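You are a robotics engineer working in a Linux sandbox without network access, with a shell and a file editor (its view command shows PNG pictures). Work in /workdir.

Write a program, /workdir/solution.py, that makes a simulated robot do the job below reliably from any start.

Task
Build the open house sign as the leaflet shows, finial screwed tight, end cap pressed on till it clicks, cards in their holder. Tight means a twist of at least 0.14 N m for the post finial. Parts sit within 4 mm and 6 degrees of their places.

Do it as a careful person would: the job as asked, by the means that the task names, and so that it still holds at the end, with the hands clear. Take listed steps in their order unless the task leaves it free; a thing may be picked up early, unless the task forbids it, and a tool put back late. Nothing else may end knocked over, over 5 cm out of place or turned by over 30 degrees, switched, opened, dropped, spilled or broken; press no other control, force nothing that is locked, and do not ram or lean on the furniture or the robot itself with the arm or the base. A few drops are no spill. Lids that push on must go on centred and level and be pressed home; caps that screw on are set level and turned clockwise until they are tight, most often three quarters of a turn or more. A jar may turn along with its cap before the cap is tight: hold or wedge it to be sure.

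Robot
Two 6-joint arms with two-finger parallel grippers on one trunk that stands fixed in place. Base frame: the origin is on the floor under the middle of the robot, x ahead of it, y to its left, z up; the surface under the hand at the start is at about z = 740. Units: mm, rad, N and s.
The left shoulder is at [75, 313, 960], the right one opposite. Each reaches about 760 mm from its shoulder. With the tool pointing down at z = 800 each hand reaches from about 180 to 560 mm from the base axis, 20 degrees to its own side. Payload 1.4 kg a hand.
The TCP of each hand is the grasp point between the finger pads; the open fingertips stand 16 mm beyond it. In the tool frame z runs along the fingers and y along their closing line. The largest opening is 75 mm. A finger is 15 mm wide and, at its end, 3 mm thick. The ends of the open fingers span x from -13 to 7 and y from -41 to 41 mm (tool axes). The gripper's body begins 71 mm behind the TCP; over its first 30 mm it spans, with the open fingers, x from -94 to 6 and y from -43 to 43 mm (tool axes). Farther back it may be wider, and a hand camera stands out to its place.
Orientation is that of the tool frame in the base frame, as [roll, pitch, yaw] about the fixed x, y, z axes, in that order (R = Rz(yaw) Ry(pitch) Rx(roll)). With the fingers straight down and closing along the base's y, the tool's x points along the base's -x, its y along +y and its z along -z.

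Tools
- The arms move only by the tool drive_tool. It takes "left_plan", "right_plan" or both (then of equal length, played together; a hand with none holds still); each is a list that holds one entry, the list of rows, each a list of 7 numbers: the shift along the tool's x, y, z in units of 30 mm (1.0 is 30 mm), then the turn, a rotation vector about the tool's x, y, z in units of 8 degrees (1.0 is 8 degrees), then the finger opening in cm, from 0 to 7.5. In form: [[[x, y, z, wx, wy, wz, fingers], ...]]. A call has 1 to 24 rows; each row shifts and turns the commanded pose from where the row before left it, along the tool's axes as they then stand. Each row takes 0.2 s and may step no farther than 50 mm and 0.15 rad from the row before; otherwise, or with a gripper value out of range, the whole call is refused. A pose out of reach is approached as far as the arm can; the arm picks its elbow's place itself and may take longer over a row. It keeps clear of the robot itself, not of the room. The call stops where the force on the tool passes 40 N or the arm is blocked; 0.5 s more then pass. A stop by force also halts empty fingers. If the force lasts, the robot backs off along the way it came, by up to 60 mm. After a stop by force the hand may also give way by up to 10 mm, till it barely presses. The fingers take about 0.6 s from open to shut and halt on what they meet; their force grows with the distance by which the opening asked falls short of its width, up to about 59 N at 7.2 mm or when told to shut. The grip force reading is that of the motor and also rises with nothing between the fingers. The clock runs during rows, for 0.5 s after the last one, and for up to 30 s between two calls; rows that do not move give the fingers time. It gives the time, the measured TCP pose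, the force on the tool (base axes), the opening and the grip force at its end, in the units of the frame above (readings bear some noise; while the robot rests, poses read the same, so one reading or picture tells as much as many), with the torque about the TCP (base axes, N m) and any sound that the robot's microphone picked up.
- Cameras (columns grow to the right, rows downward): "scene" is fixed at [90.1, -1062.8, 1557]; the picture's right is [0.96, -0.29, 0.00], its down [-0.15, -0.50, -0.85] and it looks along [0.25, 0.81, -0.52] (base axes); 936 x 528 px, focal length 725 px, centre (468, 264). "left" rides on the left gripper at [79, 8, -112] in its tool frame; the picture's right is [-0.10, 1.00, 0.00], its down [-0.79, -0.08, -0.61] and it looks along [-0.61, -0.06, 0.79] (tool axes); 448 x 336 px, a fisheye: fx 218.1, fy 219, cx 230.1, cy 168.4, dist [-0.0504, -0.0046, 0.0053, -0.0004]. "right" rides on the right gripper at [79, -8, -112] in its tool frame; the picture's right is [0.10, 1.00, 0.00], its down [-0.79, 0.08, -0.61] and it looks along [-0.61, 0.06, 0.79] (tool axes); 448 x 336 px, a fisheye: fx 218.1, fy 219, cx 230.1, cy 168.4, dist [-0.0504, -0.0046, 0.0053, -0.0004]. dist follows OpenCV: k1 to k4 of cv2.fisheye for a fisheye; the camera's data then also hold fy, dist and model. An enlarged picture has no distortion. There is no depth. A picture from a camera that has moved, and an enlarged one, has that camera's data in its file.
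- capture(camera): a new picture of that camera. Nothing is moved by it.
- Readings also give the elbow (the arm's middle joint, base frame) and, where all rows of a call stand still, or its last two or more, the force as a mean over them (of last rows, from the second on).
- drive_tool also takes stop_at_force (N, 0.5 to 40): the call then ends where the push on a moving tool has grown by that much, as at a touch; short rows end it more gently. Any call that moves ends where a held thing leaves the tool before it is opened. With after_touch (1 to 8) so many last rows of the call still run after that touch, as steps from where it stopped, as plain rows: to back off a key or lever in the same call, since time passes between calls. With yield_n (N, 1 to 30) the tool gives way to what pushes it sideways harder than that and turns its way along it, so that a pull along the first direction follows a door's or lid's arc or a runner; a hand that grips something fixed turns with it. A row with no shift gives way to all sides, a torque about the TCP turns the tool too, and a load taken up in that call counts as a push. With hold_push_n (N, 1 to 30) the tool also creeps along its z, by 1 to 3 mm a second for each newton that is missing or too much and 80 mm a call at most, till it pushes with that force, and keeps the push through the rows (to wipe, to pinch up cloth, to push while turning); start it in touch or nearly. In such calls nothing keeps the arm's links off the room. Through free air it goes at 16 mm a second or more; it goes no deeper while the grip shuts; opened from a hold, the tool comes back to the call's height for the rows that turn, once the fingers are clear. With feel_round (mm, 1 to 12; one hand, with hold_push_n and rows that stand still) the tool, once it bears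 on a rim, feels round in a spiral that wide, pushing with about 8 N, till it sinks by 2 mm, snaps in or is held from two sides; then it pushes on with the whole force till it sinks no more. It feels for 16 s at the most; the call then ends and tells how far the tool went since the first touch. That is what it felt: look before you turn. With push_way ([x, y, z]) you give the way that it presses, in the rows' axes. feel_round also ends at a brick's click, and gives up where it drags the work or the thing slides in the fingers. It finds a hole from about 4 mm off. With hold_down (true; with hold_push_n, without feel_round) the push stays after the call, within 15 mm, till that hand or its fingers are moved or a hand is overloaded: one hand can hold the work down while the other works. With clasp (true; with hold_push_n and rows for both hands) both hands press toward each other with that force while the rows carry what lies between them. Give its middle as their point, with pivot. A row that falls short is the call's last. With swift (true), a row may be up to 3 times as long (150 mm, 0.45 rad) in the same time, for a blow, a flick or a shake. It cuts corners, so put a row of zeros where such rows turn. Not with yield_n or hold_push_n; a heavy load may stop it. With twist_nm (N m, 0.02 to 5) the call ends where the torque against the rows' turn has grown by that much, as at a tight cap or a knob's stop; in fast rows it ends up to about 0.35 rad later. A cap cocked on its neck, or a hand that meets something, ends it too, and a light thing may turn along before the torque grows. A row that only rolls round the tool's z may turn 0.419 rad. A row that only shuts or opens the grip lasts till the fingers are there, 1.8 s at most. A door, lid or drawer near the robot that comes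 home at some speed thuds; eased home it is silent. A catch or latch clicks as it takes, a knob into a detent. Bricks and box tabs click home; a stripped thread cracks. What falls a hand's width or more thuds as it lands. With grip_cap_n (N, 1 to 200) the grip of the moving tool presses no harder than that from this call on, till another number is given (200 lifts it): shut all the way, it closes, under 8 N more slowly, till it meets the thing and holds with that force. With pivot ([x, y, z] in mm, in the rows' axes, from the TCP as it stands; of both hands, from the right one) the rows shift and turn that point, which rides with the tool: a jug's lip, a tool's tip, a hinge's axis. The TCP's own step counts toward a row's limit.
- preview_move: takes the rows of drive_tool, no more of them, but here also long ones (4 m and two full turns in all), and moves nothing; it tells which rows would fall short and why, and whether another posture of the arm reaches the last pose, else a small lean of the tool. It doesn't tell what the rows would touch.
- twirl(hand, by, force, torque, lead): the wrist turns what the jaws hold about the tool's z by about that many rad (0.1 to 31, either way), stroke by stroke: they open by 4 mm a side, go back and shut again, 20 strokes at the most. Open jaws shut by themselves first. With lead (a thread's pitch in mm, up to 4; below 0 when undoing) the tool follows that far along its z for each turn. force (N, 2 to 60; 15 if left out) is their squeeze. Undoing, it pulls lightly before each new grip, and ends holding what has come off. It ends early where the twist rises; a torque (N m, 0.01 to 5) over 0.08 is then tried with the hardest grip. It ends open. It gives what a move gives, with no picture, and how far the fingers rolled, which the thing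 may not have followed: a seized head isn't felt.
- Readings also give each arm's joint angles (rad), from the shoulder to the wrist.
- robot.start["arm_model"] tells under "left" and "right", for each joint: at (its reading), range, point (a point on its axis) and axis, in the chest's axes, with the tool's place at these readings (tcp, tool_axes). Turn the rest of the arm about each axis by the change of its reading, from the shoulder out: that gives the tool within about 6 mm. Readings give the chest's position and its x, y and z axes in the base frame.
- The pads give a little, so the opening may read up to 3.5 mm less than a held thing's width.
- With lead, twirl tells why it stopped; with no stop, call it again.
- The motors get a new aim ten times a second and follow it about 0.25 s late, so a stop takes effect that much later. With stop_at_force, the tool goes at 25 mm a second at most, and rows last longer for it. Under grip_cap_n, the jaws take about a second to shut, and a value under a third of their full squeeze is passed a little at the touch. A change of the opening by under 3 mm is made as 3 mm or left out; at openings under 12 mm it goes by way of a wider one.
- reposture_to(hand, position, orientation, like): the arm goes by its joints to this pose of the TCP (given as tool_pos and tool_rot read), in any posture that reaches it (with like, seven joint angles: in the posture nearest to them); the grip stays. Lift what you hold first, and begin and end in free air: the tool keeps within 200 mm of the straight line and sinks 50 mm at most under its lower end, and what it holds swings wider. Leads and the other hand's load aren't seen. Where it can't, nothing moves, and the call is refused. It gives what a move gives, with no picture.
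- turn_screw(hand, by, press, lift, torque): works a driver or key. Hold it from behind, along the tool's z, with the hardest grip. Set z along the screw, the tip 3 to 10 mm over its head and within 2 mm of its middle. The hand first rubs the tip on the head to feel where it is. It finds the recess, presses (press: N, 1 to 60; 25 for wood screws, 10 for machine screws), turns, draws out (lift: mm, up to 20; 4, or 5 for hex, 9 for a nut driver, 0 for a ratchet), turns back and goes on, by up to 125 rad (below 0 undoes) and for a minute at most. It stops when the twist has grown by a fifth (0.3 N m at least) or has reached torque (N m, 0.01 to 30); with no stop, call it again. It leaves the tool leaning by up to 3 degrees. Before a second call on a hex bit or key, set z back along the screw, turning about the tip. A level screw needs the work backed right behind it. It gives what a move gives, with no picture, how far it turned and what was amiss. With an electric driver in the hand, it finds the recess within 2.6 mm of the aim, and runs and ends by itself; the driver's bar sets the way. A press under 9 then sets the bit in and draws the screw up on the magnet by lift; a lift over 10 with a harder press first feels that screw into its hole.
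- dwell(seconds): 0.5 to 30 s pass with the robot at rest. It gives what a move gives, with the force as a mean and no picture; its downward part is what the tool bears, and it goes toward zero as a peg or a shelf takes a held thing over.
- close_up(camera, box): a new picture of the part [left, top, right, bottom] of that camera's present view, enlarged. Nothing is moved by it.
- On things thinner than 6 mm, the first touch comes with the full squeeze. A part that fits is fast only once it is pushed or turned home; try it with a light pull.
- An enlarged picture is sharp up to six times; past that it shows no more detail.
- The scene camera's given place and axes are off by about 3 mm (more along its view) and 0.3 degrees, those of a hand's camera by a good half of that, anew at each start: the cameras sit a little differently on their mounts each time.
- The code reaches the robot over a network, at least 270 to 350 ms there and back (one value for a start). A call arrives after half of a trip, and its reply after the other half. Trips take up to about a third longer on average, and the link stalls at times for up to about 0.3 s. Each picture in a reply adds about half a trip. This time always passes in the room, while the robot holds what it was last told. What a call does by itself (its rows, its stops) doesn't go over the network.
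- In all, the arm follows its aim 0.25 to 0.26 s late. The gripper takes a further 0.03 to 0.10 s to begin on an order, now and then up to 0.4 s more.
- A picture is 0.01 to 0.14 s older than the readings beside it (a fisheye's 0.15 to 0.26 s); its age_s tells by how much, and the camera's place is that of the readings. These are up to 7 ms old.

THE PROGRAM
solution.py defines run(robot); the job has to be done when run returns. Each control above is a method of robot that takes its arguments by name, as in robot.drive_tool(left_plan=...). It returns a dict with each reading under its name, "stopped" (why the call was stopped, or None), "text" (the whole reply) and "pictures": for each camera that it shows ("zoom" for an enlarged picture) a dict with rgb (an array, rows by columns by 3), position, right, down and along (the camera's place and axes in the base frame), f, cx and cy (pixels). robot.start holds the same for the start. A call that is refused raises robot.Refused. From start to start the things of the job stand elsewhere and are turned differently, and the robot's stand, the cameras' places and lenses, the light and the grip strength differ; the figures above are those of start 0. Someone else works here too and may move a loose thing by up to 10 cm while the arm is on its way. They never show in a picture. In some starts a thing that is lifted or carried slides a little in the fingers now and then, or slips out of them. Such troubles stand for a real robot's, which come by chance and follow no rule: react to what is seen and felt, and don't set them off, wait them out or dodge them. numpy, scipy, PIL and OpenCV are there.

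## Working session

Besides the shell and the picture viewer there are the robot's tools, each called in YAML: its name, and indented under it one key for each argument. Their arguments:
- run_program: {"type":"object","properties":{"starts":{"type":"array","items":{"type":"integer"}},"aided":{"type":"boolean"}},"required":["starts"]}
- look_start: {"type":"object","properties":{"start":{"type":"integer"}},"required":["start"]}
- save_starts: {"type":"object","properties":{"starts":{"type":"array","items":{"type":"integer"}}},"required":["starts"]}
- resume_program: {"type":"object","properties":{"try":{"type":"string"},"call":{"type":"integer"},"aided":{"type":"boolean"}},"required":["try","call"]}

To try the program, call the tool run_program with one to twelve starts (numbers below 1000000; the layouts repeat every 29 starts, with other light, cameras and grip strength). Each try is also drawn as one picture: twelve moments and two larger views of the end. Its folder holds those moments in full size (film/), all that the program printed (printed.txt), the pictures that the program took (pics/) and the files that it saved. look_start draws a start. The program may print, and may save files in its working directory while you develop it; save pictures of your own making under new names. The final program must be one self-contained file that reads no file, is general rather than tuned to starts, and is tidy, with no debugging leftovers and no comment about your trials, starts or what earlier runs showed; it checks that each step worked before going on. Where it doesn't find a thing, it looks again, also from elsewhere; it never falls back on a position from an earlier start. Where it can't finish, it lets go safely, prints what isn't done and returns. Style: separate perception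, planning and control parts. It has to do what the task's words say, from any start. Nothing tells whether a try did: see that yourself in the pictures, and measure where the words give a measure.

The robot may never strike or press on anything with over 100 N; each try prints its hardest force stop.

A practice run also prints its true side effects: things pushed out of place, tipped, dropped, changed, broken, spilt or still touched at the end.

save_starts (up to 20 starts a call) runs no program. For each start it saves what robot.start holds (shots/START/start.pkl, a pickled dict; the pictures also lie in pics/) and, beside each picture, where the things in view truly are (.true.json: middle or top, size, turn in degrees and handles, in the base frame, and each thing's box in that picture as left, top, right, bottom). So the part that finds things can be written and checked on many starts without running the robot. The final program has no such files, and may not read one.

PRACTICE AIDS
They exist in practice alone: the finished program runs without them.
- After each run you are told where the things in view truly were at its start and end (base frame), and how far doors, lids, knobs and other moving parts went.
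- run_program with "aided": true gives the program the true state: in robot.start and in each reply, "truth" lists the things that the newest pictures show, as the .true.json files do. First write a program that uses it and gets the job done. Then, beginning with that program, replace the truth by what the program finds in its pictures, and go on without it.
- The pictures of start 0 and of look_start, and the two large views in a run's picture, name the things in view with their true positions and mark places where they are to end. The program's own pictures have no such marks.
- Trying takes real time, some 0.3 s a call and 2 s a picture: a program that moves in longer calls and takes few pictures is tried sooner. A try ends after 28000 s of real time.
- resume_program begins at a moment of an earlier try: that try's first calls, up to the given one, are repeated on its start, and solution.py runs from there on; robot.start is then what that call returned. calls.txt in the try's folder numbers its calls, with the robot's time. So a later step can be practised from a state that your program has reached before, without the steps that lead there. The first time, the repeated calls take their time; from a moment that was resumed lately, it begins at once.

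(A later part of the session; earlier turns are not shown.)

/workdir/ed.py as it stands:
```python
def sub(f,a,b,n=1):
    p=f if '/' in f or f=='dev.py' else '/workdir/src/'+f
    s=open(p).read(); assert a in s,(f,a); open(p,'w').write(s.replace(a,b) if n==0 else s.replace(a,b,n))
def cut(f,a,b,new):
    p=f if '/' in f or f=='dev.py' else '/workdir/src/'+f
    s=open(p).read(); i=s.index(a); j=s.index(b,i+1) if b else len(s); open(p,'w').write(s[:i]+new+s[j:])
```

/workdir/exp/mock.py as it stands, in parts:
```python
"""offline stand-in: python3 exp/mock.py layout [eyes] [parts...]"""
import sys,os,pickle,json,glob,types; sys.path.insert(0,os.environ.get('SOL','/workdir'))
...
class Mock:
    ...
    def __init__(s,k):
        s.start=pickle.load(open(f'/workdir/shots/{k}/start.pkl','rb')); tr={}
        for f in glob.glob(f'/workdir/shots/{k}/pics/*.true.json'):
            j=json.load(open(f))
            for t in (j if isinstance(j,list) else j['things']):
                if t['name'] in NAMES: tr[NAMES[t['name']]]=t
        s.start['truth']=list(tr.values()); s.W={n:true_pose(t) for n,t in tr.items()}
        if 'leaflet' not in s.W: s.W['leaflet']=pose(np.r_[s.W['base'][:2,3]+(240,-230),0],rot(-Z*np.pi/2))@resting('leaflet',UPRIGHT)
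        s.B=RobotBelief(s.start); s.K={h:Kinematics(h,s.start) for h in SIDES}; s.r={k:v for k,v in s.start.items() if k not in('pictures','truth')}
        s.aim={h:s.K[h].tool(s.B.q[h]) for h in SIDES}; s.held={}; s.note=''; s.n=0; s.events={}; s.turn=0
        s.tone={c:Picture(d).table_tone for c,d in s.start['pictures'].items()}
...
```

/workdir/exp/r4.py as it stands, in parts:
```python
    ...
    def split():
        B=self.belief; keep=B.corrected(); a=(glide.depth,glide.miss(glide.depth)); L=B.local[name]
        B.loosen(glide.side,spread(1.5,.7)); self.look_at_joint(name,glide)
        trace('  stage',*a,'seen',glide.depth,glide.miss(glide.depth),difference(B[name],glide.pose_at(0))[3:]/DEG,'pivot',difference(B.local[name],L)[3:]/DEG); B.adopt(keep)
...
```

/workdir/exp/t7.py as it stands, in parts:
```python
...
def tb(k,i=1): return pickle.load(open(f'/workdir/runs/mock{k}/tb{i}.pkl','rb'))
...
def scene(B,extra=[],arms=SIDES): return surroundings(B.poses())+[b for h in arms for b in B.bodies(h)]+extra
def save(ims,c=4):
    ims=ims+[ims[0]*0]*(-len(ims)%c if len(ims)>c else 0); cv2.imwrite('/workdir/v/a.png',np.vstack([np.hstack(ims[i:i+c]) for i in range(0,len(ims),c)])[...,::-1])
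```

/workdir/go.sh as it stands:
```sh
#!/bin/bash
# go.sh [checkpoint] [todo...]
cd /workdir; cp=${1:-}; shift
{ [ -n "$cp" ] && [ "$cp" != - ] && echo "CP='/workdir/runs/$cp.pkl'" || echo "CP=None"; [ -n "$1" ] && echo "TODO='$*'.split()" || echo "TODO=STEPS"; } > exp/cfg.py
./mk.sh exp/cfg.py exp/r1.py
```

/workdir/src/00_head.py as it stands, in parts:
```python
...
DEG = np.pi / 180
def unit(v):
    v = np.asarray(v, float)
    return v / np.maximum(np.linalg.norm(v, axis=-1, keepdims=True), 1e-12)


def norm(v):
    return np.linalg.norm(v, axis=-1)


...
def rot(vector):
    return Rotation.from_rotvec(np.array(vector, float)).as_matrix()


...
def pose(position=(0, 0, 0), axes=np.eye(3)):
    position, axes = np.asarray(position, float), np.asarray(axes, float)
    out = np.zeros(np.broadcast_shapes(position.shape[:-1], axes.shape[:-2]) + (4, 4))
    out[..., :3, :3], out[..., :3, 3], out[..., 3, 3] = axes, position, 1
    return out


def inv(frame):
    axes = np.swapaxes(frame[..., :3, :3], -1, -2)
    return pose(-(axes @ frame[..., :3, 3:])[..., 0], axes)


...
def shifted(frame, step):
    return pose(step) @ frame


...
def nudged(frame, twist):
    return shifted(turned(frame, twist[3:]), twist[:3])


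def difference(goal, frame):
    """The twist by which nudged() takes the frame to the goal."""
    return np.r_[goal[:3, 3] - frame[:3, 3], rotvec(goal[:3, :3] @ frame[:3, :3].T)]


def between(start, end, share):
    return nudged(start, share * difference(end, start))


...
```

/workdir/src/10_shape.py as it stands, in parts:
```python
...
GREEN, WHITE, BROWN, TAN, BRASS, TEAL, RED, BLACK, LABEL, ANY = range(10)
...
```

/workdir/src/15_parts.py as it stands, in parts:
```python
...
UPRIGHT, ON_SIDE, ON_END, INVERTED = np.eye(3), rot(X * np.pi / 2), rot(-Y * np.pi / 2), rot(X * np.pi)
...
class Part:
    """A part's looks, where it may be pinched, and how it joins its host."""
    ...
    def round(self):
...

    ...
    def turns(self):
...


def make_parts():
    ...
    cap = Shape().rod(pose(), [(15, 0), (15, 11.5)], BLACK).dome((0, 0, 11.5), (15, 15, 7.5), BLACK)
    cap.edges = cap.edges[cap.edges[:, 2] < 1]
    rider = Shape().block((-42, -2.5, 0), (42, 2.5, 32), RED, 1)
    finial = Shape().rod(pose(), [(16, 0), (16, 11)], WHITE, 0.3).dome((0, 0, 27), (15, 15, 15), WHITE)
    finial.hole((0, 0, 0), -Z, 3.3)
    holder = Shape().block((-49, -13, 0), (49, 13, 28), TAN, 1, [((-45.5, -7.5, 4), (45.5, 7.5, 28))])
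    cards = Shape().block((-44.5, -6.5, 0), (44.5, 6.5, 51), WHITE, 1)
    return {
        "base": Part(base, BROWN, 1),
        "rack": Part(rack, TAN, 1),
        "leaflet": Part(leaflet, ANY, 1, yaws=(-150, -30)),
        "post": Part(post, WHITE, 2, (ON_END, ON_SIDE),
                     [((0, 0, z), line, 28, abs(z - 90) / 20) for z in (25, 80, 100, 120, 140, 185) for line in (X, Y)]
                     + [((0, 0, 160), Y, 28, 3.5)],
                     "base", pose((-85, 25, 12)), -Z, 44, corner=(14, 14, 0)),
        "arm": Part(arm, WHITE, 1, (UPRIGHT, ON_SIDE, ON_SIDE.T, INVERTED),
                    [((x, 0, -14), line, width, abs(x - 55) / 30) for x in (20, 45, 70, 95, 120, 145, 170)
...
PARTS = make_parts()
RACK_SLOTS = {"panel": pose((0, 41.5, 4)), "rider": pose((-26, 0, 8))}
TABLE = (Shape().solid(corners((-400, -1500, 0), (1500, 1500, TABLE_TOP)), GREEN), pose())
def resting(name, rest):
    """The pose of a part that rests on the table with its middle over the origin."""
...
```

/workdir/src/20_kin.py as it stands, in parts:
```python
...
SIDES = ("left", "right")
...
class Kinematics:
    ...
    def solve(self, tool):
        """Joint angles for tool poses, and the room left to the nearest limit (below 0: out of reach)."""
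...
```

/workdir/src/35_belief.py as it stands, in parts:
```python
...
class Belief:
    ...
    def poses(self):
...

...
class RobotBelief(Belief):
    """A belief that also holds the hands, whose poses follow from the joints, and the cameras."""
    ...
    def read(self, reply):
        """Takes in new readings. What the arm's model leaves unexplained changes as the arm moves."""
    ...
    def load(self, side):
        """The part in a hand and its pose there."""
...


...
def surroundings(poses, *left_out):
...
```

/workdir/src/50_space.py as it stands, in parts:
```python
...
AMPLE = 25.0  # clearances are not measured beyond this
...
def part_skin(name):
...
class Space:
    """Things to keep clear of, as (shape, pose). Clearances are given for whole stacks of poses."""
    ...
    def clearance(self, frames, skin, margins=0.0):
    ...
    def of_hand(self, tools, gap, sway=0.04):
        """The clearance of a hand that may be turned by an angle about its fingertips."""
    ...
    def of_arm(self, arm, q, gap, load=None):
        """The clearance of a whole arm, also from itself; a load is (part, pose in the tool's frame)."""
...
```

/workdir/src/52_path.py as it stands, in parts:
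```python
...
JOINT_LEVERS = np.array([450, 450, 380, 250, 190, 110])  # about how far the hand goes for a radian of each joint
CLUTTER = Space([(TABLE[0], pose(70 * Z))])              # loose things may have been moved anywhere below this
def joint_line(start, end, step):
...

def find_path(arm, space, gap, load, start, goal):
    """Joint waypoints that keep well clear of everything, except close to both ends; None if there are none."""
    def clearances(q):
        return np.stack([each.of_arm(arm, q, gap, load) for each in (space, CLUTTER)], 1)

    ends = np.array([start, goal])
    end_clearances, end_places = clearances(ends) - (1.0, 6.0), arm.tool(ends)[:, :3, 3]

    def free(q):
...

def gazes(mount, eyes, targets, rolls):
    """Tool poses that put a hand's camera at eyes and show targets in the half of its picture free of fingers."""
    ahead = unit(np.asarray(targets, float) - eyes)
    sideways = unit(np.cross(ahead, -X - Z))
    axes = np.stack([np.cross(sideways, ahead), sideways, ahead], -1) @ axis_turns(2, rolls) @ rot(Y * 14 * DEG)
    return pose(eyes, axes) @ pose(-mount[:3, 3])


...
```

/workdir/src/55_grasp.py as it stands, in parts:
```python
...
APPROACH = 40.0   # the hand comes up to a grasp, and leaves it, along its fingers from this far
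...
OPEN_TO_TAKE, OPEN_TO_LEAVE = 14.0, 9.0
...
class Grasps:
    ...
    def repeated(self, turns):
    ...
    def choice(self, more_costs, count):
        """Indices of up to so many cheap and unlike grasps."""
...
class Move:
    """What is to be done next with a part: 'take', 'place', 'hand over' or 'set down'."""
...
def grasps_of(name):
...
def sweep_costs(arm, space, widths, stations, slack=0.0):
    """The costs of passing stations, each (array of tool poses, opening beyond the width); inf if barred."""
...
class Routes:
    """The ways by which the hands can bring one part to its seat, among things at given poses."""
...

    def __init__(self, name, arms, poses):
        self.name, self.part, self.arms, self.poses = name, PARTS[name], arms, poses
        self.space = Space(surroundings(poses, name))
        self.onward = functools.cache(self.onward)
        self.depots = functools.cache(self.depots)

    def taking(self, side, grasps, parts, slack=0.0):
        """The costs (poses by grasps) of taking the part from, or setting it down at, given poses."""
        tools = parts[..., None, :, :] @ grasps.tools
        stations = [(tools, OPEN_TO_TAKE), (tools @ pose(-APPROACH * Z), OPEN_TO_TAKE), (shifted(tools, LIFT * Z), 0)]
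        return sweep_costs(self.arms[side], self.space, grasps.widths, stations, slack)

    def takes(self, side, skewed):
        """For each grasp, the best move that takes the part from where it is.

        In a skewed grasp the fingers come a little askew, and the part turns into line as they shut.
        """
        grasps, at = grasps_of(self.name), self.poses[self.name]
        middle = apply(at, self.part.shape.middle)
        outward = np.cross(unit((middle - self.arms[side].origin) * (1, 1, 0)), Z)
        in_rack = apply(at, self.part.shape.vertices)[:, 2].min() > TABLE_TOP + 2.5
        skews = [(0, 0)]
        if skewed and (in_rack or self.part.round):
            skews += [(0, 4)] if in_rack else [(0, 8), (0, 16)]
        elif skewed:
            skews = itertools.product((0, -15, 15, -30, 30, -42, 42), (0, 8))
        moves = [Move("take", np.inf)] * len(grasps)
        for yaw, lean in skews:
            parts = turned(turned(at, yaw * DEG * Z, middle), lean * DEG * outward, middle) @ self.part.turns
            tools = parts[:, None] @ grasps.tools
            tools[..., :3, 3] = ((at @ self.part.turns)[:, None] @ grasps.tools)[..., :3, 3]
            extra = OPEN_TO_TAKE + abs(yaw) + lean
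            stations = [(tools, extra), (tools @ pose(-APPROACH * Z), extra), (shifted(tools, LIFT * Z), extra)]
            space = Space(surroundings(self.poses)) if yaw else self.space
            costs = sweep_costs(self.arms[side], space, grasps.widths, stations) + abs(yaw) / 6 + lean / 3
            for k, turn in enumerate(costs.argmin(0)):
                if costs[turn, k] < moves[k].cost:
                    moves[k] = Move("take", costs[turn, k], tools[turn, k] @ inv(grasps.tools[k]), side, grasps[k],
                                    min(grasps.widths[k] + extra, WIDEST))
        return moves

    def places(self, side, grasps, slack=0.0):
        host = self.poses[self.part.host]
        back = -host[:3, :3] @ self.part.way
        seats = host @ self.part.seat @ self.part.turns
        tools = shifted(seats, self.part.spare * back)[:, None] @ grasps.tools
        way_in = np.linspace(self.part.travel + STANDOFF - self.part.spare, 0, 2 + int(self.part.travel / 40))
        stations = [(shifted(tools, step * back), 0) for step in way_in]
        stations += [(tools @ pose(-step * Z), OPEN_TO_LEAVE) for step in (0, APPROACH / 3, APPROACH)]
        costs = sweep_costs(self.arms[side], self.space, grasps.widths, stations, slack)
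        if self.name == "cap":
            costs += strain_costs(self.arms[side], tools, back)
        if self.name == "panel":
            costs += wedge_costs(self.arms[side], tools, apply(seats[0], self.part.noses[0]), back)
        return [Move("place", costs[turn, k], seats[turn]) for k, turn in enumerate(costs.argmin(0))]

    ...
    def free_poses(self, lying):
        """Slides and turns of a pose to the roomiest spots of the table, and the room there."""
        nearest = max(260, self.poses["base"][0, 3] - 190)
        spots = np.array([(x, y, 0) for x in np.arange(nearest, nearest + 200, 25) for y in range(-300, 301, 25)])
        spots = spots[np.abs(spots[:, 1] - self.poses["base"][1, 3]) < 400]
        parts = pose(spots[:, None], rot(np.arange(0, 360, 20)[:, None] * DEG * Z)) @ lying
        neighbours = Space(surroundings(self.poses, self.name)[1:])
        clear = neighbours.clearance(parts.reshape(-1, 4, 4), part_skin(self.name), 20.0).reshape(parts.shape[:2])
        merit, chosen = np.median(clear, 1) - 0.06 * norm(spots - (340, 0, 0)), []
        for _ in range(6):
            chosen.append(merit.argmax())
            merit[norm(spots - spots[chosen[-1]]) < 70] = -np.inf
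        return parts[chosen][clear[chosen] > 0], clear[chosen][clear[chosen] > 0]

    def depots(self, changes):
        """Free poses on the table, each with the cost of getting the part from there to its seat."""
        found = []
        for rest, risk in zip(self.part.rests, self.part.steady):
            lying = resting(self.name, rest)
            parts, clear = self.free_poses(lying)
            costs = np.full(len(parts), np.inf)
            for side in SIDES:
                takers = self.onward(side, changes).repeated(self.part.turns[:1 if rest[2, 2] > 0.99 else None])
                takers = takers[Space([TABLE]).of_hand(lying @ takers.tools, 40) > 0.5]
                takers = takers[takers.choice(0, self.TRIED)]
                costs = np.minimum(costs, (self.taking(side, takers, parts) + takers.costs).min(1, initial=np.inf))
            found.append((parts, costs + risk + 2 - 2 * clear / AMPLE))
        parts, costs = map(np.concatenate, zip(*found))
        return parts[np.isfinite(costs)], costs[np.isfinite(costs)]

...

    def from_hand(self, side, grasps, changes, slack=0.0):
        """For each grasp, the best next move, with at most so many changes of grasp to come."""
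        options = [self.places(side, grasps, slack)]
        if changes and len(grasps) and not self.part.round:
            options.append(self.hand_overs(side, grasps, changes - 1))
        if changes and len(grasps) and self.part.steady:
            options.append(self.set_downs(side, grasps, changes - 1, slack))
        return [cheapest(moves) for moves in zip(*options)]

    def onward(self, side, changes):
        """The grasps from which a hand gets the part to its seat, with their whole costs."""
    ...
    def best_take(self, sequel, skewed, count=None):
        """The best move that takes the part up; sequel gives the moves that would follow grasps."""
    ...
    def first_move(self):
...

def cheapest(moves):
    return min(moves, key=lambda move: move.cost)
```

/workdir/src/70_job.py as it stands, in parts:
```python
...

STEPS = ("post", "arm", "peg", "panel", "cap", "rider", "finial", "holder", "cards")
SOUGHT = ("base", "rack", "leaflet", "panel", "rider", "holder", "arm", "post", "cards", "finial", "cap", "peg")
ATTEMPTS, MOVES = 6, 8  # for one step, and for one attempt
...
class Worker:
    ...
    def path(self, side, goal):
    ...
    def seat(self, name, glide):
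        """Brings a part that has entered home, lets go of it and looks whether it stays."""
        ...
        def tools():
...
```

View /workdir/v/a.png

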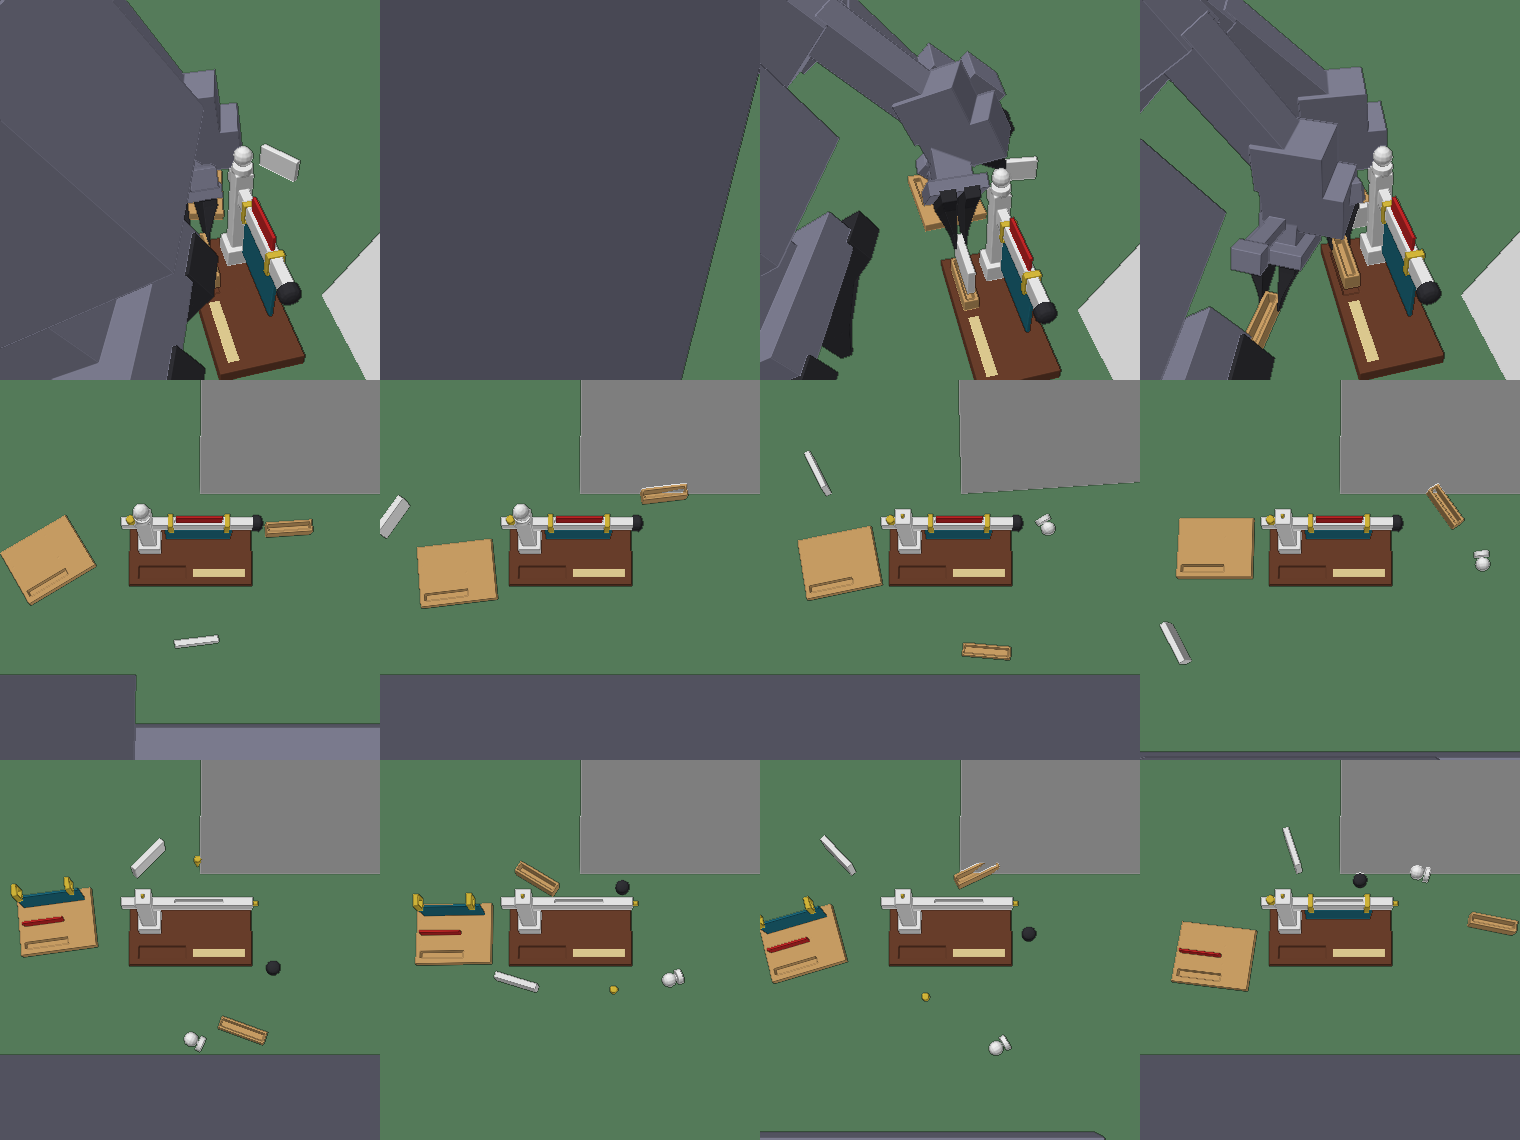

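```bash
cd /workdir && ls runs/038_start1/film | tr '\n' ' '; python3 - <<'E'
from PIL import Image
im=Image.open('/workdir/runs/038_start1/film.png'); print(im.size)
w,h=im.size; im.crop((0,int(h*.58),w,h)).save('/workdir/v/a.png')
import pickle,glob,numpy as np
L={}
for d in sorted(glob.glob('/workdir/runs/03[3-8]_start*')):
    f=sorted(glob.glob(d+'/cp_*.pkl'),key=lambda f:int(f.split('_')[-1][:-4]))
    if f:
        b=pickle.load(open(f[0],'rb'))[1]['local']
        if 'leaflet' in b and 'base' in b: L[int(d.split('start')[1])%29]=(b['leaflet'],(b['leaflet']-b['base'])[:2,3].round())
print({k:v[1].tolist() for k,v in sorted(L.items())}); pickle.dump({k:v[0] for k,v in L.items()},open('/workdir/exp/leaf.pkl','wb'))
E
```

```text
00_0s.png 01_31s.png 02_62s.png 03_93s.png 04_137s.png 05_175s.png 06_250s.png 07_312s.png 08_433s.png 09_594s.png 10_663s.png 11_750s.png (1280, 1000)
{0: [275.0, -179.0], 1: [299.0, -272.0], 2: [256.0, -227.0], 4: [255.0, -275.0], 8: [198.0, -237.0], 10: [299.0, -249.0], 11: [288.0, -210.0], 12: [299.0, -240.0]}
```

View /workdir/v/a.png

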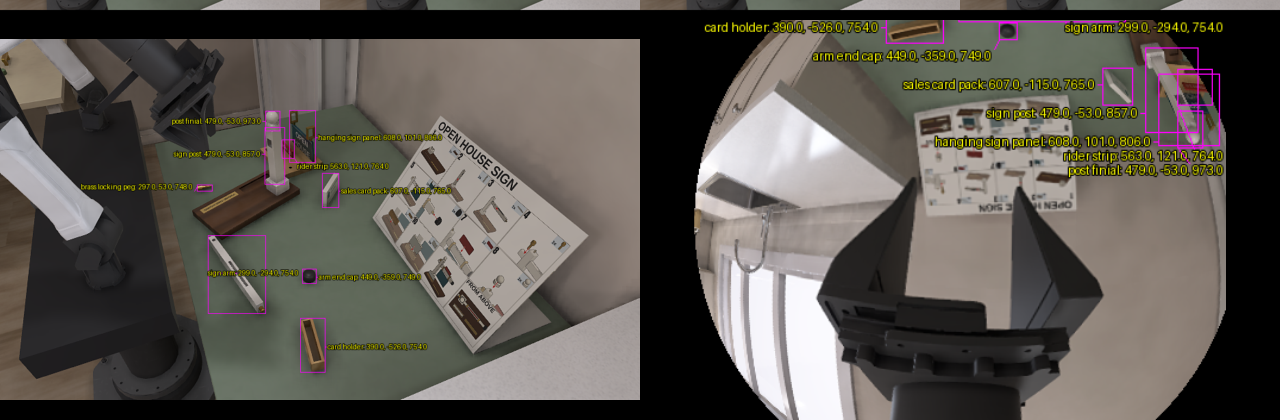

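```bash
cd /workdir && PYTHONPATH=/workdir python3 - <<'E'
from ed import *
sub('exp/mock.py',"s.W['leaflet']=pose(np.r_[s.W['base'][:2,3]+(240,-230),0],rot(-Z*np.pi/2))@resting('leaflet',UPRIGHT)","s.W['leaflet']=pickle.load(open('/workdir/exp/leaf.pkl','rb')).get(k,pose(np.r_[s.W['base'][:2,3]+(290,-240),0],rot(-Z*np.pi/2))@resting('leaflet',UPRIGHT))")
E
cat > exp/t8.py <<'E'
exec(open('/workdir/exp/t7.py').read())
st=pickle.load(open('/workdir/shots/0/start.pkl','rb')); A=RobotBelief(st).arms
names=sys.argv[1:] or STEPS
for x in (470,520,570):
  for y in (-225,-125,-75,25):
    W={'base':pose((x,y,740),rot(-Z*np.pi/2))}; out=[]
    for n in STEPS:
        if n in names:
            R=Routes(n,A,W); o=[R.onward(h,0) for h in SIDES]
            out.append(n[:3]+' '+'/'.join('%.0f(%d)'%(g.costs.min(),(g.costs<12).sum()) if len(g) else '-' for g in o))
        W[n]=W[PARTS[n].host]@PARTS[n].seat
    print(x,y,*out)
E
python3 exp/t8.py; python3 - <<'E'
import json,glob
o=[]
for k in range(15):
    j=json.load(open(glob.glob(f'/workdir/shots/{k}/pics/*scene.true.json')[0])); j=j if isinstance(j,list) else j['things']
    o+=[(k,*map(int,t['centre'][:2])) for t in j if t['name']=='sign base']
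print(o)
E
```

```text
470 -225 pos 1(270)/1(542) arm 1(26)/1(204) peg 3(10)/- pan -/4(36) cap -/7(174) rid -/5(16) fin 2(70)/2(160) hol -/6(8) car 6(10)/6(10)
470 -125 pos 1(312)/1(492) arm 0(139)/0(214) peg 3(18)/- pan 20(0)/4(35) cap 13(0)/4(192) rid 3(7)/2(78) fin 2(102)/2(132) hol -/- car 6(10)/9(2)
470 -75 pos 1(454)/1(396) arm 0(180)/0(241) peg 4(22)/- pan 16(0)/4(42) cap 11(4)/3(196) rid 2(12)/1(83) fin 2(140)/2(130) hol 7(4)/- car 6(26)/11(2)
470 25 pos 1(566)/1(260) arm 1(180)/1(319) peg 5(24)/- pan 20(0)/4(48) cap 9(34)/1(200) rid 2(26)/1(64) fin 2(180)/2(70) hol 3(12)/- car 3(42)/-
520 -225 pos 1(220)/1(390) arm 3(10)/3(57) peg 3(8)/- pan -/20(0) cap -/6(172) rid -/- fin 2(66)/2(124) hol -/8(4) car 6(10)/-
520 -125 pos 1(288)/1(428) arm 0(110)/1(146) peg 4(12)/- pan 25(0)/13(0) cap 14(0)/4(198) rid -/6(9) fin 2(72)/2(106) hol -/- car 6(14)/9(2)
520 -75 pos 1(410)/1(342) arm 0(173)/1(238) peg 4(16)/- pan 17(0)/14(0) cap 12(0)/3(210) rid 4(5)/2(41) fin 2(114)/2(100) hol 5(10)/- car 6(38)/7(4)
520 25 pos 1(478)/1(218) arm 1(220)/1(422) peg 7(10)/- pan 17(0)/4(29) cap 10(32)/1(206) rid 3(7)/1(33) fin 2(156)/2(64) hol 3(12)/- car 3(42)/-
570 -225 pos 1(128)/1(146) arm 7(1)/1(182) peg 3(4)/- pan -/18(0) cap -/8(162) rid -/- fin 2(62)/2(112) hol -/7(2) car 6(10)/-
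570 -125 pos 1(224)/1(260) arm 0(70)/1(296) peg 4(4)/- pan 25(0)/19(0) cap -/6(190) rid -/- fin 2(68)/2(72) hol 8(4)/- car 6(20)/8(4)
570 -75 pos 1(240)/1(204) arm 0(137)/1(342) peg 4(6)/- pan 24(0)/18(0) cap 14(0)/4(190) rid -/- fin 2(72)/2(70) hol 5(12)/- car 5(42)/7(4)
570 25 pos 1(142)/1(152) arm 0(232)/1(393) peg -/- pan 16(0)/16(0) cap 10(18)/2(196) rid -/2(9) fin 2(112)/2(72) hol 3(12)/- car 3(42)/-
[(0, 470, -25), (1, 470, -175), (2, 470, -125), (3, 470, -25), (4, 470, -75), (5, 520, -75), (6, 470, -175), (7, 470, 25), (8, 470, -75), (9, 570, -25), (10, 470, -75), (11, 520, 25), (12, 470, -75), (13, 520, -225), (14, 520, -25)]
```

```bash
cd /workdir && cat > exp/t9.py <<'E'
exec(open('/workdir/exp/t7.py').read())
st=pickle.load(open('/workdir/shots/0/start.pkl','rb')); A=RobotBelief(st).arms
for yaw in map(int,sys.argv[1:]):
 print('yaw',yaw,'(arm peg panel cap rider holder cards) y=-225,-175,-125,-75,-25,25')
 for x in (430,470,520,570):
  row=[]
  for y in (-225,-175,-125,-75,-25,25):
    W={'base':pose((x,y,740),rot(Z*(yaw-90)*DEG))}; out=''
    for n in STEPS:
        if n not in('post','finial'):
            R=Routes(n,A,W); c=min(R.onward(h,0).costs.min(initial=99) for h in SIDES); out+='#' if c>35 else '0123456789abcdefghijklmnopqrstuvwxyz'[int(c+.5)]
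        W[n]=W[PARTS[n].host]@PARTS[n].seat
    row.append(out)
  print(x,*row,flush=True)
E
export OMP_NUM_THREADS=1 OPENBLAS_NUM_THREADS=1; time (python3 exp/t9.py -40 -25 -12 > /tmp/a1 & python3 exp/t9.py 0 12 25 > /tmp/a2; wait); cat /tmp/a1 /tmp/a2
```

```text
yaw -40 (arm peg panel cap rider holder cards) y=-225,-175,-125,-75,-25,25
430 0#411## 0#431## 0#431## 0#44178 0#45166 0#46166
470 0#421## 0#431## 0#431## 0#441b# 0#44178 0#4416#
520 0#441## 0#431## 0#431## 0#331## 0#4419# 0#4419#
570 0#431## 0#421## 0#431## 0#331## 0#341## 0#341##
yaw -25 (arm peg panel cap rider holder cards) y=-225,-175,-125,-75,-25,25
430 0#32133 0#21133 0#41133 0#43133 0#43133 0#43134
470 0#321## 0#31189 0#42135 0#43135 0#43135 0#43146
520 0#311## 0#311## 0#431## 0#421## 0#421## 1#3317#
570 1#311## 0#411## 0#431## 0#421## 0#411## 0#321##
yaw -12 (arm peg panel cap rider holder cards) y=-225,-175,-125,-75,-25,25
430 0335266 0443166 0421144 0531133 0743133 0a43133
470 0434296 0443155 0521143 0#31133 0#44133 0#42133
520 1454366 0653144 0#32133 0#41133 0#44133 1#42133
570 2#k4##9 1#k32#7 0#521## 0#411## 0#4418# 0#42168
yaw 0 (arm peg panel cap rider holder cards) y=-225,-175,-125,-75,-25,25
430 1337356 0335266 03341#6 0442196 0421144 0441133
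470 1347566 0346396 03442#6 0443176 0431143 1541133
520 33k6#86 13m6##6 04d46#6 04e3256 0452143 1741133
570 13i8#76 13j6##6 04j6#86 04i4#55 0#g3243 0#g2233
yaw 12 (arm peg panel cap rider holder cards) y=-225,-175,-125,-75,-25,25
430 1348335 0347256 1336266 13452#6 04442#6 0452186
470 3368336 1377366 0386276 03862#6 14b42#6 14i3276
520 23j8#56 13k8566 03j6386 03j63#6 04h62#6 14g4266
570 13i8#76 23i8#76 13i8#76 03h76#6 04h63#6 04g6366
yaw 25 (arm peg panel cap rider holder cards) y=-225,-175,-125,-75,-25,25
430 1338233 1348234 1358246 1377266 13g6296 13g6296
470 2338333 3368235 1398246 03k8266 13j6286 13g6296
520 23j9833 23j8335 13i8256 03i8266 13i8276 13h72#6
570 13k9#33 13i9#46 13i8376 13i8396 03h8296 03g72#6
real	2m9.987s
user	3m50.050s
sys	0m11.615s
```

```bash
cd /workdir && python3 - <<'E'
exec(open('exp/t7.py').read())
for k in (3,14):
    B,built,_=tb(k); W=B.poses(); W['leaflet']=shifted(W['leaflet'],50*X); R=Routes('finial',B.arms,W); G=grasps_of('finial')
    print(k,W['finial'][:3,2],W['finial'][:3,3],len(G),[len(R.depots(c)[0]) for c in(0,1)],R.first_move().cost)
    for sk in (False,True):
      t=R.takes('right',sk); c=np.array([m.cost for m in t]); ok=np.flatnonzero(np.isfinite(c)); print(sk,len(ok),[(G.tools[i][2].round(1).tolist(),round(c[i],1)) for i in ok[np.argsort(c[ok])][:4]])
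    o=R.onward('right',0); print(np.unique((np.arctan2(o.tools[:,2,0],o.tools[:,2,2])/DEG).round()))
    print(np.unique((np.arctan2(G.tools[ok,2,0],G.tools[ok,2,2])/DEG).round()))
print(B.arms['right'].low/DEG,B.arms['right'].high/DEG)
E
```

```text
3 [-0.87 -0.48 -0.05] [ 553.18 -222.92  756.55] 432 [210, 162] inf
False 42 [([1.0, 0.0, -0.2, 10.6], np.float64(0.1)), ([1.0, -0.0, -0.2, 10.6], np.float64(0.1)), ([0.9, -0.0, -0.3, 12.1], np.float64(0.1)), ([0.9, 0.0, -0.3, 12.1], np.float64(0.1))]
True 54 [([1.0, 0.0, -0.2, 10.6], np.float64(0.1)), ([1.0, -0.0, -0.2, 10.6], np.float64(0.1)), ([0.9, -0.0, -0.3, 12.1], np.float64(0.1)), ([0.9, 0.0, -0.3, 12.1], np.float64(0.1))]
[-140. -130. -120. -110. -100.  -90.  -80.  140.]
[ 70.  80.  90. 100. 110. 120. 130.]
14 [-1.   -0.07 -0.05] [ 527.74 -347.55  756.55] 432 [216, 178] inf
False 46 [([1.0, 0.0, -0.2, 10.6], np.float64(0.1)), ([1.0, -0.0, -0.2, 10.6], np.float64(0.1)), ([1.0, 0.0, -0.0, 9.0], np.float64(0.1)), ([1.0, -0.0, 0.0, 9.0], np.float64(0.1))]
True 58 [([1.0, 0.0, -0.2, 10.6], np.float64(0.1)), ([1.0, -0.0, -0.2, 10.6], np.float64(0.1)), ([1.0, 0.0, -0.0, 9.0], np.float64(0.1)), ([1.0, -0.0, 0.0, 9.0], np.float64(0.1))]
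[-130. -120. -110. -100.  -90.  -80.]
[ 70.  80.  90. 100. 110. 120. 130.]
[-148.    -88.    -64.78  -88.    -88.   -118.  ] [173. 118.  85.  88.  88. 118.]
```

```bash
cd /workdir && PYTHONPATH=/workdir python3 - <<'E'
from ed import *
# ---------- paths
cut('52_path.py','def find_path(','def gazes(','''def escapes(arm, q, random):
    """Postures that lie on straight ways up and back from a given one."""
    tool = arm.tool(q)
    ways = unit(random.uniform(0, 1, (12, 2)) @ [Z, -tool[:3, 2]] + random.normal(0, 0.3, (12, 3)))
    found, room = arm.solve(shifted(tool, np.vstack([step * ways for step in (25, 60, 120, 200)])))
    return found[room > 0.03]


def cheapest_chain(nodes, free):
    """The shortest chain from the first posture to the second whose links are all free, or None."""
    lengths, sound = norm((nodes[:, None] - nodes) * JOINT_LEVERS) + 20, set()
    for _ in range(len(nodes)):
        before = dijkstra(lengths, indices=1, return_predecessors=True)[1]
        if before[0] < 0:
            break
        chain = [0]
        while chain[-1] != 1:
            chain.append(before[chain[-1]])
        for a, b in zip(chain, chain[1:]):
            if (a, b) not in sound and not all(free(joint_line(nodes[a], nodes[b], step)).all() for step in (50, 8)):
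                lengths[[a, b], :] *= 1.1
                lengths[:, [a, b]] *= 1.1
                lengths[a, b] = lengths[b, a] = np.inf
                break
            sound.add((a, b))
        else:
            return list(nodes[chain[1:]])
    return None


def find_path(arm, space, gap, load, start, goal):
    """Joint waypoints that keep well clear of everything, except close to both ends; None if there are none.

    A load is not swung out wide of the ground between the ends, so that it stays over the table.
    """
    def clearances(q):
        return np.stack([each.of_arm(arm, q, gap, load) for each in (space, CLUTTER)], 1)

    def free(q, care):
        places = arm.tool(q)[:, :3, 3]
        away = norm(places[:, None] - end_places)
        needed = np.minimum((end_clearances + care * away[..., None] * (0.1, 0.2)).min(1), (5 + 9 * care, 0))
        wide = (places - np.clip(places, np.minimum(end_places.min(0), 380), end_places.max(0)))[:, :2]
        return (clearances(q) >= needed).all(1) & (care * norm(wide) * bool(load) < 60)

    ends, random = np.array([start, goal]), np.random.default_rng(0)
    end_clearances, end_places = clearances(ends) - (1.0, 6.0), arm.tool(ends)[:, :3, 3]
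    if free(joint_line(start, goal, 8), 1).all():
        return [goal]
    for count, care in ((120, 1), (200, 0.6), (400, 0.2)):
        shares = np.clip(random.uniform(-0.4, 1.4, (count, 1)), 0, 1)
        scales = random.choice((0.08, 0.2, 0.5), (count, 1))
        nodes = start + shares * (goal - start) + scales * random.normal((0, -0.9, -0.4, 0, 0, 0), 0.7, (count, 6))
        nodes = np.vstack([np.clip(nodes, arm.low + 0.05, arm.high - 0.05), *(escapes(arm, end, random) for end in ends)])
        if chain := cheapest_chain(np.vstack([ends, nodes[free(nodes, care)]]), functools.partial(free, care=care)):
            return chain
    return None


''')
# ---------- depots
cut('55_grasp.py','    def __init__(self, name, arms, poses):','    def taking(','''    def __init__(self, name, arms, poses, crowd=(), slack=0.0):
        """The part is not set down among the crowd; slack is taken off the usual margins."""
        self.name, self.part, self.arms, self.poses, self.slack = name, PARTS[name], arms, poses, slack
        self.space = Space(surroundings(poses, name))
        self.neighbours = Space([thing for thing in (*surroundings(poses, name), *crowd) if thing is not TABLE])
        self.onward = functools.cache(self.onward)
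        self.depots = functools.cache(self.depots)

''')
sub('55_grasp.py',"return sweep_costs(self.arms[side], self.space, grasps.widths, stations, slack)","return sweep_costs(self.arms[side], self.space, grasps.widths, stations, self.slack + slack)")
sub('55_grasp.py',"costs = sweep_costs(self.arms[side], self.space, grasps.widths, stations, slack)","costs = sweep_costs(self.arms[side], self.space, grasps.widths, stations, self.slack + slack)")
sub('55_grasp.py',"space, grasps.widths, stations) + abs(yaw)","space, grasps.widths, stations, self.slack) + abs(yaw)")
sub('55_grasp.py','''        neighbours = Space(surroundings(self.poses, self.name)[1:])
        clear = neighbours.''','''        clear = self.neighbours.''')
cut('55_grasp.py','    def depots(self, changes):','    def from_hand(','''    def forms(self, grasps, rest):
        """Those equal forms of grasps that keep the hand off the table at a resting part, and the grasp of each."""
        forms = grasps.repeated(self.part.turns[:1 if abs(rest[2, 2]) > 0.99 else None])
        free = np.flatnonzero(Space([TABLE]).of_hand(resting(self.name, rest) @ forms.tools, 40) > -self.slack - 2)
        return forms[free], free % len(grasps)

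    def depots(self, way, changes):
        """Free poses on the table in one of the part's rests, each with the cost of getting from there to the seat."""
        rest = self.part.rests[way]
        parts, clear = self.free_poses(resting(self.name, rest))
        costs = np.full(len(parts), np.inf)
        for side in SIDES:
            takers = self.forms(self.onward(side, changes), rest)[0]
            takers = takers[Space([TABLE]).of_hand(resting(self.name, rest) @ takers.tools, 40) > 0.5]
            takers = takers[takers.choice(0, self.TRIED)]
            costs = np.minimum(costs, (self.taking(side, takers, parts) + takers.costs).min(1, initial=np.inf))
        costs += self.part.steady[way] + 2 - 2 * clear / AMPLE
        return parts[np.isfinite(costs)], costs[np.isfinite(costs)]

    def set_downs_at(self, side, grasps, rest, parts, onward, slack):
        (forms, owners), moves = self.forms(grasps, rest), [Move("set down", np.inf)] * len(grasps)
        costs = self.taking(side, forms, parts, slack).T + onward + self.CHANGE_COST
        for tool, k, row in zip(forms.tools, owners, costs):
            if row.min(initial=np.inf) < moves[k].cost:
                moves[k] = Move("set down", row.min(), parts[row.argmin()] @ tool @ inv(grasps.tools[k]))
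        return moves

    def set_downs(self, side, grasps, changes, slack=0.0):
        options = [self.set_downs_at(side, grasps, self.part.rests[way], *self.depots(way, changes), slack)
                   for way in range(len(self.part.steady))]
        return [cheapest(moves) for moves in zip(*options)]

    def any_set_down(self, side, grasp):
        """A move that lays the part anywhere on the table, if need be just as it is held."""
        for rest in (*self.part.rests[bool(self.part.footing):], self.poses[self.name][:3, :3]):
            move = self.set_downs_at(side, grasp, rest, self.free_poses(resting(self.name, rest))[0], 0, 2.0)[0]
            if np.isfinite(move.cost):
                break
        return move

''')
sub('55_grasp.py','''def cheapest(moves):
    return min(moves, key=lambda move: move.cost)
''','''def cheapest(moves):
    return min(moves, key=lambda move: move.cost)


# ======================================================================================
# Planning: looking ahead to later steps
# ======================================================================================

STEPS = ("post", "arm", "peg", "panel", "cap", "rider", "finial", "holder", "cards")


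class Staging(Routes):
    """The ways to bring a part to a spot from which later routes lead on."""

    def __init__(self, later, poses):
        super().__init__(later.name, later.arms, poses, slack=later.slack)
        self.depots = later.depots

    def from_hand(self, side, grasps, changes, slack=0.0):
        return self.set_downs(side, grasps, changes // 2, slack)

    def first_move(self):
        return self.best_take(functools.partial(self.from_hand, changes=0), True, self.TRIED)


def foreseen(poses, base, name):
    """Where things will be when a part's turn comes, with the base at a given pose."""
    poses = {**poses, "base": base}
    for earlier in STEPS[:STEPS.index(name)]:
        poses[earlier] = poses[PARTS[earlier].host] @ PARTS[earlier].seat
    return poses


def in_way_of_base(poses, goal):
    """The things that the base would meet on its way to a goal, once post and arm are on it."""
    track = np.array([between(poses["base"], goal, share) for share in (0, 0.5, 1)])
    gaps = {name: Space([(PARTS[name].shape, at)]).clearance(track, part_skin("base")) for name, at in poses.items()}
    return {name for name, gap in gaps.items() if gap.min() < min(10, gap[0] - 1)} - {"base", "post", "arm"}


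def plan_base(arms, poses):
    """A pose of the base, close to where it is, at which the hands reach all the later seats."""
    def seat_costs(base):
        routes = (Routes(name, arms, foreseen(fixtures, base, name)) for name in ("peg", "panel", "rider", "holder", "cards"))
        return np.array([min(each.onward(side, 0).costs.min(initial=40) for side in SIDES) for each in routes])

    def option(pull, yaw):
        for aside in (0, -12, 12):
            goal = nudged(poses["base"], np.r_[-pull, aside, 0, 0, 0, yaw * DEG])
            if not (met := in_way_of_base(poses, goal)) & {*fixtures, *RACK_SLOTS}:
                return goal, seat_costs(goal).sum() + 5 * len(met) + pull / 20 + abs(yaw) / 6
        return None, 200

    fixtures = {name: at for name, at in poses.items() if not PARTS[name].host}
    present = seat_costs(poses["base"])
    if present.max() < 9.5:
        return poses["base"]
    goals, costs = zip(*(option(pull, yaw) for pull in (0, 21, 42) for yaw in range(-18, 7, 3)))
    costs = ndimage.convolve1d(np.reshape(costs, (3, -1)), (0.2, 0.6, 0.2), mode="nearest")
    return goals[costs.argmin()] if costs.min() < min(present.sum(), 120) else poses["base"]


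def plan_slide(arms, poses, goal):
    """The grasp by which the base is best slid to a goal."""
    grasps, moves = grasps_of("base"), []
    for side, arm in arms.items():
        costs = grasps.costs.copy()
        for base in (poses["base"], goal):
            stations = [(base @ grasps.tools @ pose(-step * Z), OPEN_TO_TAKE) for step in (0, APPROACH)]
            costs += sweep_costs(arm, Space(surroundings(foreseen(poses, base, "peg"), "base")), grasps.widths, stations)
        k = costs.argmin()
        moves.append(Move("take", costs[k], poses["base"], side, grasps[k], grasps.widths[k] + OPEN_TO_TAKE))
    return cheapest(moves)
''')
sub('15_parts.py','"base": Part(base, BROWN, 1),','"base": Part(base, BROWN, 1, pinches=[((-85, 25, 42), line, 46, 0) for line in (X, Y)]),')
sub('70_job.py','STEPS = ("post", "arm", "peg", "panel", "cap", "rider", "finial", "holder", "cards")\n','')
E
./go.sh -; cat > exp/t10.py <<'E'
exec(open('/workdir/exp/t7.py').read()); sys.path.insert(0,'/workdir/exp'); from mock import Mock
for k in map(int,sys.argv[1:]):
    m=Mock(k); W=m.W; A=m.B.arms; t=time.time(); g=plan_base(A,W); d=difference(g,W['base']); met=in_way_of_base(W,g)
    out=[k,W['base'][:2,3].round(),(d[[0,1,5]]/(1,1,DEG)).round(),met or '']
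    if norm(d)>0: s=plan_slide(A,W,g); out+=['slide',s.side,round(s.cost)]
    for n in STEPS[2:]:
        L=Routes(n,A,foreseen(W,g,n),surroundings(W,n)); c=L.first_move().cost; o='%s %.0f'%(n[:3],c)
        if (c>14 or n in met) and PARTS[n].steady: o+='[%.0f]'%Staging(L,W).first_move().cost
        out.append(o)
    print(*out,'%.0fs'%(time.time()-t),flush=True)
E
export OMP_NUM_THREADS=1 OPENBLAS_NUM_THREADS=1; python3 exp/t10.py 0 1 2 3 4 5 6 7 > /tmp/a1 2>&1 & python3 exp/t10.py 8 9 10 11 12 13 14 > /tmp/a2 2>&1; wait; cat /tmp/a1 /tmp/a2
```

```text
0 [470. -25.] [0. 0. 0.]  peg 15[15] pan 9 cap 5 rid 10 fin 2 hol 13 car 7 11s
1 [ 470. -175.] [0. 0. 0.]  peg 4 pan 14 cap 9 rid 15 fin 3 hol 9 car 21[18] 10s
Traceback (most recent call last):
  File "/workdir/exp/t10.py", line 5, in <module>
    if norm(d)>0: s=plan_slide(A,W,g); out+=['slide',s.side,round(s.cost)]
                                                            ~~~~~^^^^^^^^
OverflowError: cannot convert float infinity to integer
8 [470. -75.] [0. 0. 0.]  peg 13 pan 11 cap 6 rid 8 fin 4 hol 16[17] car 7 10s
Traceback (most recent call last):
  File "/workdir/exp/t10.py", line 5, in <module>
    if norm(d)>0: s=plan_slide(A,W,g); out+=['slide',s.side,round(s.cost)]
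                                                            ~~~~~^^^^^^^^
OverflowError: cannot convert float infinity to integer
```

```bash
cd /workdir && python3 - <<'E'
exec(open('/workdir/exp/t7.py').read()); sys.path.insert(0,'/workdir/exp'); from mock import Mock
for k in (2,9,13):
  m=Mock(k); W=foreseen(m.W,m.W['base'],'peg'); G=grasps_of('base'); T=W['base']@G.tools; sp=Space(surroundings(W,'base'))
  h=sp.of_hand(T,60); print(len(G),(h>0).sum())
  for s,a in m.B.arms.items():
    q,r=a.solve(T); i=np.argsort(-np.minimum(h/30,r))[:3]; print(s,(r>0).sum(),[(T[j,:3,2],round(h[j]),round(r[j],2)) for j in i])
E
```

```text
164 2
left 48 [(array([ 0.87,  0.  , -0.5 ]), -4, np.float64(0.84)), (array([ 0.87,  0.  , -0.5 ]), -5, np.float64(0.84)), (array([ 0.  , -0.77, -0.64]), -6, np.float64(-0.08))]
right 52 [(array([ 0.87,  0.  , -0.5 ]), -4, np.float64(0.95)), (array([ 0.87,  0.  , -0.5 ]), -5, np.float64(0.94)), (array([ 0.87,  0.  , -0.5 ]), -7, np.float64(0.95))]
164 0
left 41 [(array([ 0.  , -0.64, -0.77]), -6, np.float64(0.03)), (array([ 0.  , -0.64, -0.77]), -6, np.float64(0.04)), (array([ 0.  , -0.64, -0.77]), -6, np.float64(0.02))]
right 15 [(array([ 0.87,  0.  , -0.5 ]), -8, np.float64(0.71)), (array([ 0.87,  0.  , -0.5 ]), -9, np.float64(0.65)), (array([ 0.64,  0.  , -0.77]), -10, np.float64(-0.28))]
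164 2
left 27 [(array([ 0.  , -0.87, -0.5 ]), -3, np.float64(0.19)), (array([ 0.87,  0.  , -0.5 ]), -4, np.float64(0.39)), (array([ 0.  , -0.87, -0.5 ]), -5, np.float64(0.22))]
right 61 [(array([ 0.87,  0.  , -0.5 ]), -4, np.float64(0.85)), (array([ 0.87,  0.  , -0.5 ]), -5, np.float64(0.85)), (array([ 0.87,  0.  , -0.5 ]), -7, np.float64(0.85))]
```

```bash
cd /workdir && PYTHONPATH=/workdir python3 - <<'E'
from ed import *
cut('55_grasp.py','def plan_slide(',None,'''def plan_slide(arms, poses, goal):
    """The grasp, low on the post, by which the base is best slid to a goal."""
    grasps, moves = grasps_of("post"), []
    for side, arm in arms.items():
        costs = grasps.tools[:, 2, 3] / 10
        for things in (foreseen(poses, base, "peg") for base in (poses["base"], goal)):
            stations = [(things["post"] @ grasps.tools @ pose(-step * Z), OPEN_TO_TAKE) for step in (0, APPROACH)]
            costs = costs + sweep_costs(arm, Space(surroundings(things, "post")), grasps.widths, stations)
        k = costs.argmin()
        moves.append(Move("take", costs[k], poses["post"], side, grasps[k], grasps.widths[k] + OPEN_TO_TAKE))
    return cheapest(moves)
''')
sub('15_parts.py','"base": Part(base, BROWN, 1, pinches=[((-85, 25, 42), line, 46, 0) for line in (X, Y)]),','"base": Part(base, BROWN, 1),')
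sub('exp/t10.py',"round(s.cost)","'%.0f'%s.cost,s.grasp.tools[0][2].round(1)")
E
./go.sh -; export OMP_NUM_THREADS=1 OPENBLAS_NUM_THREADS=1; python3 exp/t10.py 2 3 4 5 6 7 > /tmp/a1 2>&1 & python3 exp/t10.py 9 10 11 12 13 14 > /tmp/a2 2>&1; wait; cat /tmp/a1 /tmp/a2
```

```text
2 [ 470. -125.] [-21.   0. -12.]  slide left 10 [-0.9 -0.  -0.3 83.1] peg 19[18] pan 8 cap 5 rid 10 fin 7 hol 13 car 7 33s
3 [470. -25.] [0. 0. 0.]  peg 4 pan 10 cap 8 rid 4 fin 11 hol 12 car 10 12s
4 [470. -75.] [0. 0. 0.]  peg 16[16] pan 11 cap 6 rid 4 fin 2 hol 13 car 10 12s
5 [520. -75.] [-42.   0.  -6.]  slide left 10 [-0.9 -0.  -0.3 83.1] peg 6 pan 9 cap 5 rid 10 fin 4 hol 12 car 10 29s
6 [ 470. -175.] [0. 0. 0.]  peg 16[15] pan 14 cap 9 rid 15 fin 7 hol 13 car 31[28] 18s
7 [470.  25.] [0. 0. 0.]  peg 5 pan 10 cap 13 rid 7 fin 7 hol 13 car 24[17] 17s
9 [570. -25.] [-42.   0.   0.] {'cards', 'peg'} slide right 19 [ -1.  -0.  -0. 185.] peg 8[19] pan 13 cap 15[19] rid 11 fin 4 hol inf[inf] car 6[11] 31s
10 [470. -75.] [0. 0. 0.]  peg 8 pan 11 cap 6 rid 4 fin 7 hol 21[20] car 7 8s
11 [520.  25.] [0. 0. 0.]  peg 25[25] pan 10 cap 5 rid 10 fin 7 hol 18[18] car 7 13s
12 [470. -75.] [0. 0. 0.]  peg 4 pan 12 cap 6 rid 15 fin 4 hol 16[16] car 7 10s
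13 [ 520. -225.] [-42.   0.  -3.]  slide left 14 [-0.9 -0.  -0.3 83.1] peg 20[20] pan 14 cap 10 rid 17 fin 3 hol 19[23] car 21[23] 35s
14 [520. -25.] [0. 0. 0.]  peg 24[24] pan 11 cap 5 rid 10 fin 11 hol 13 car 7 13s
```

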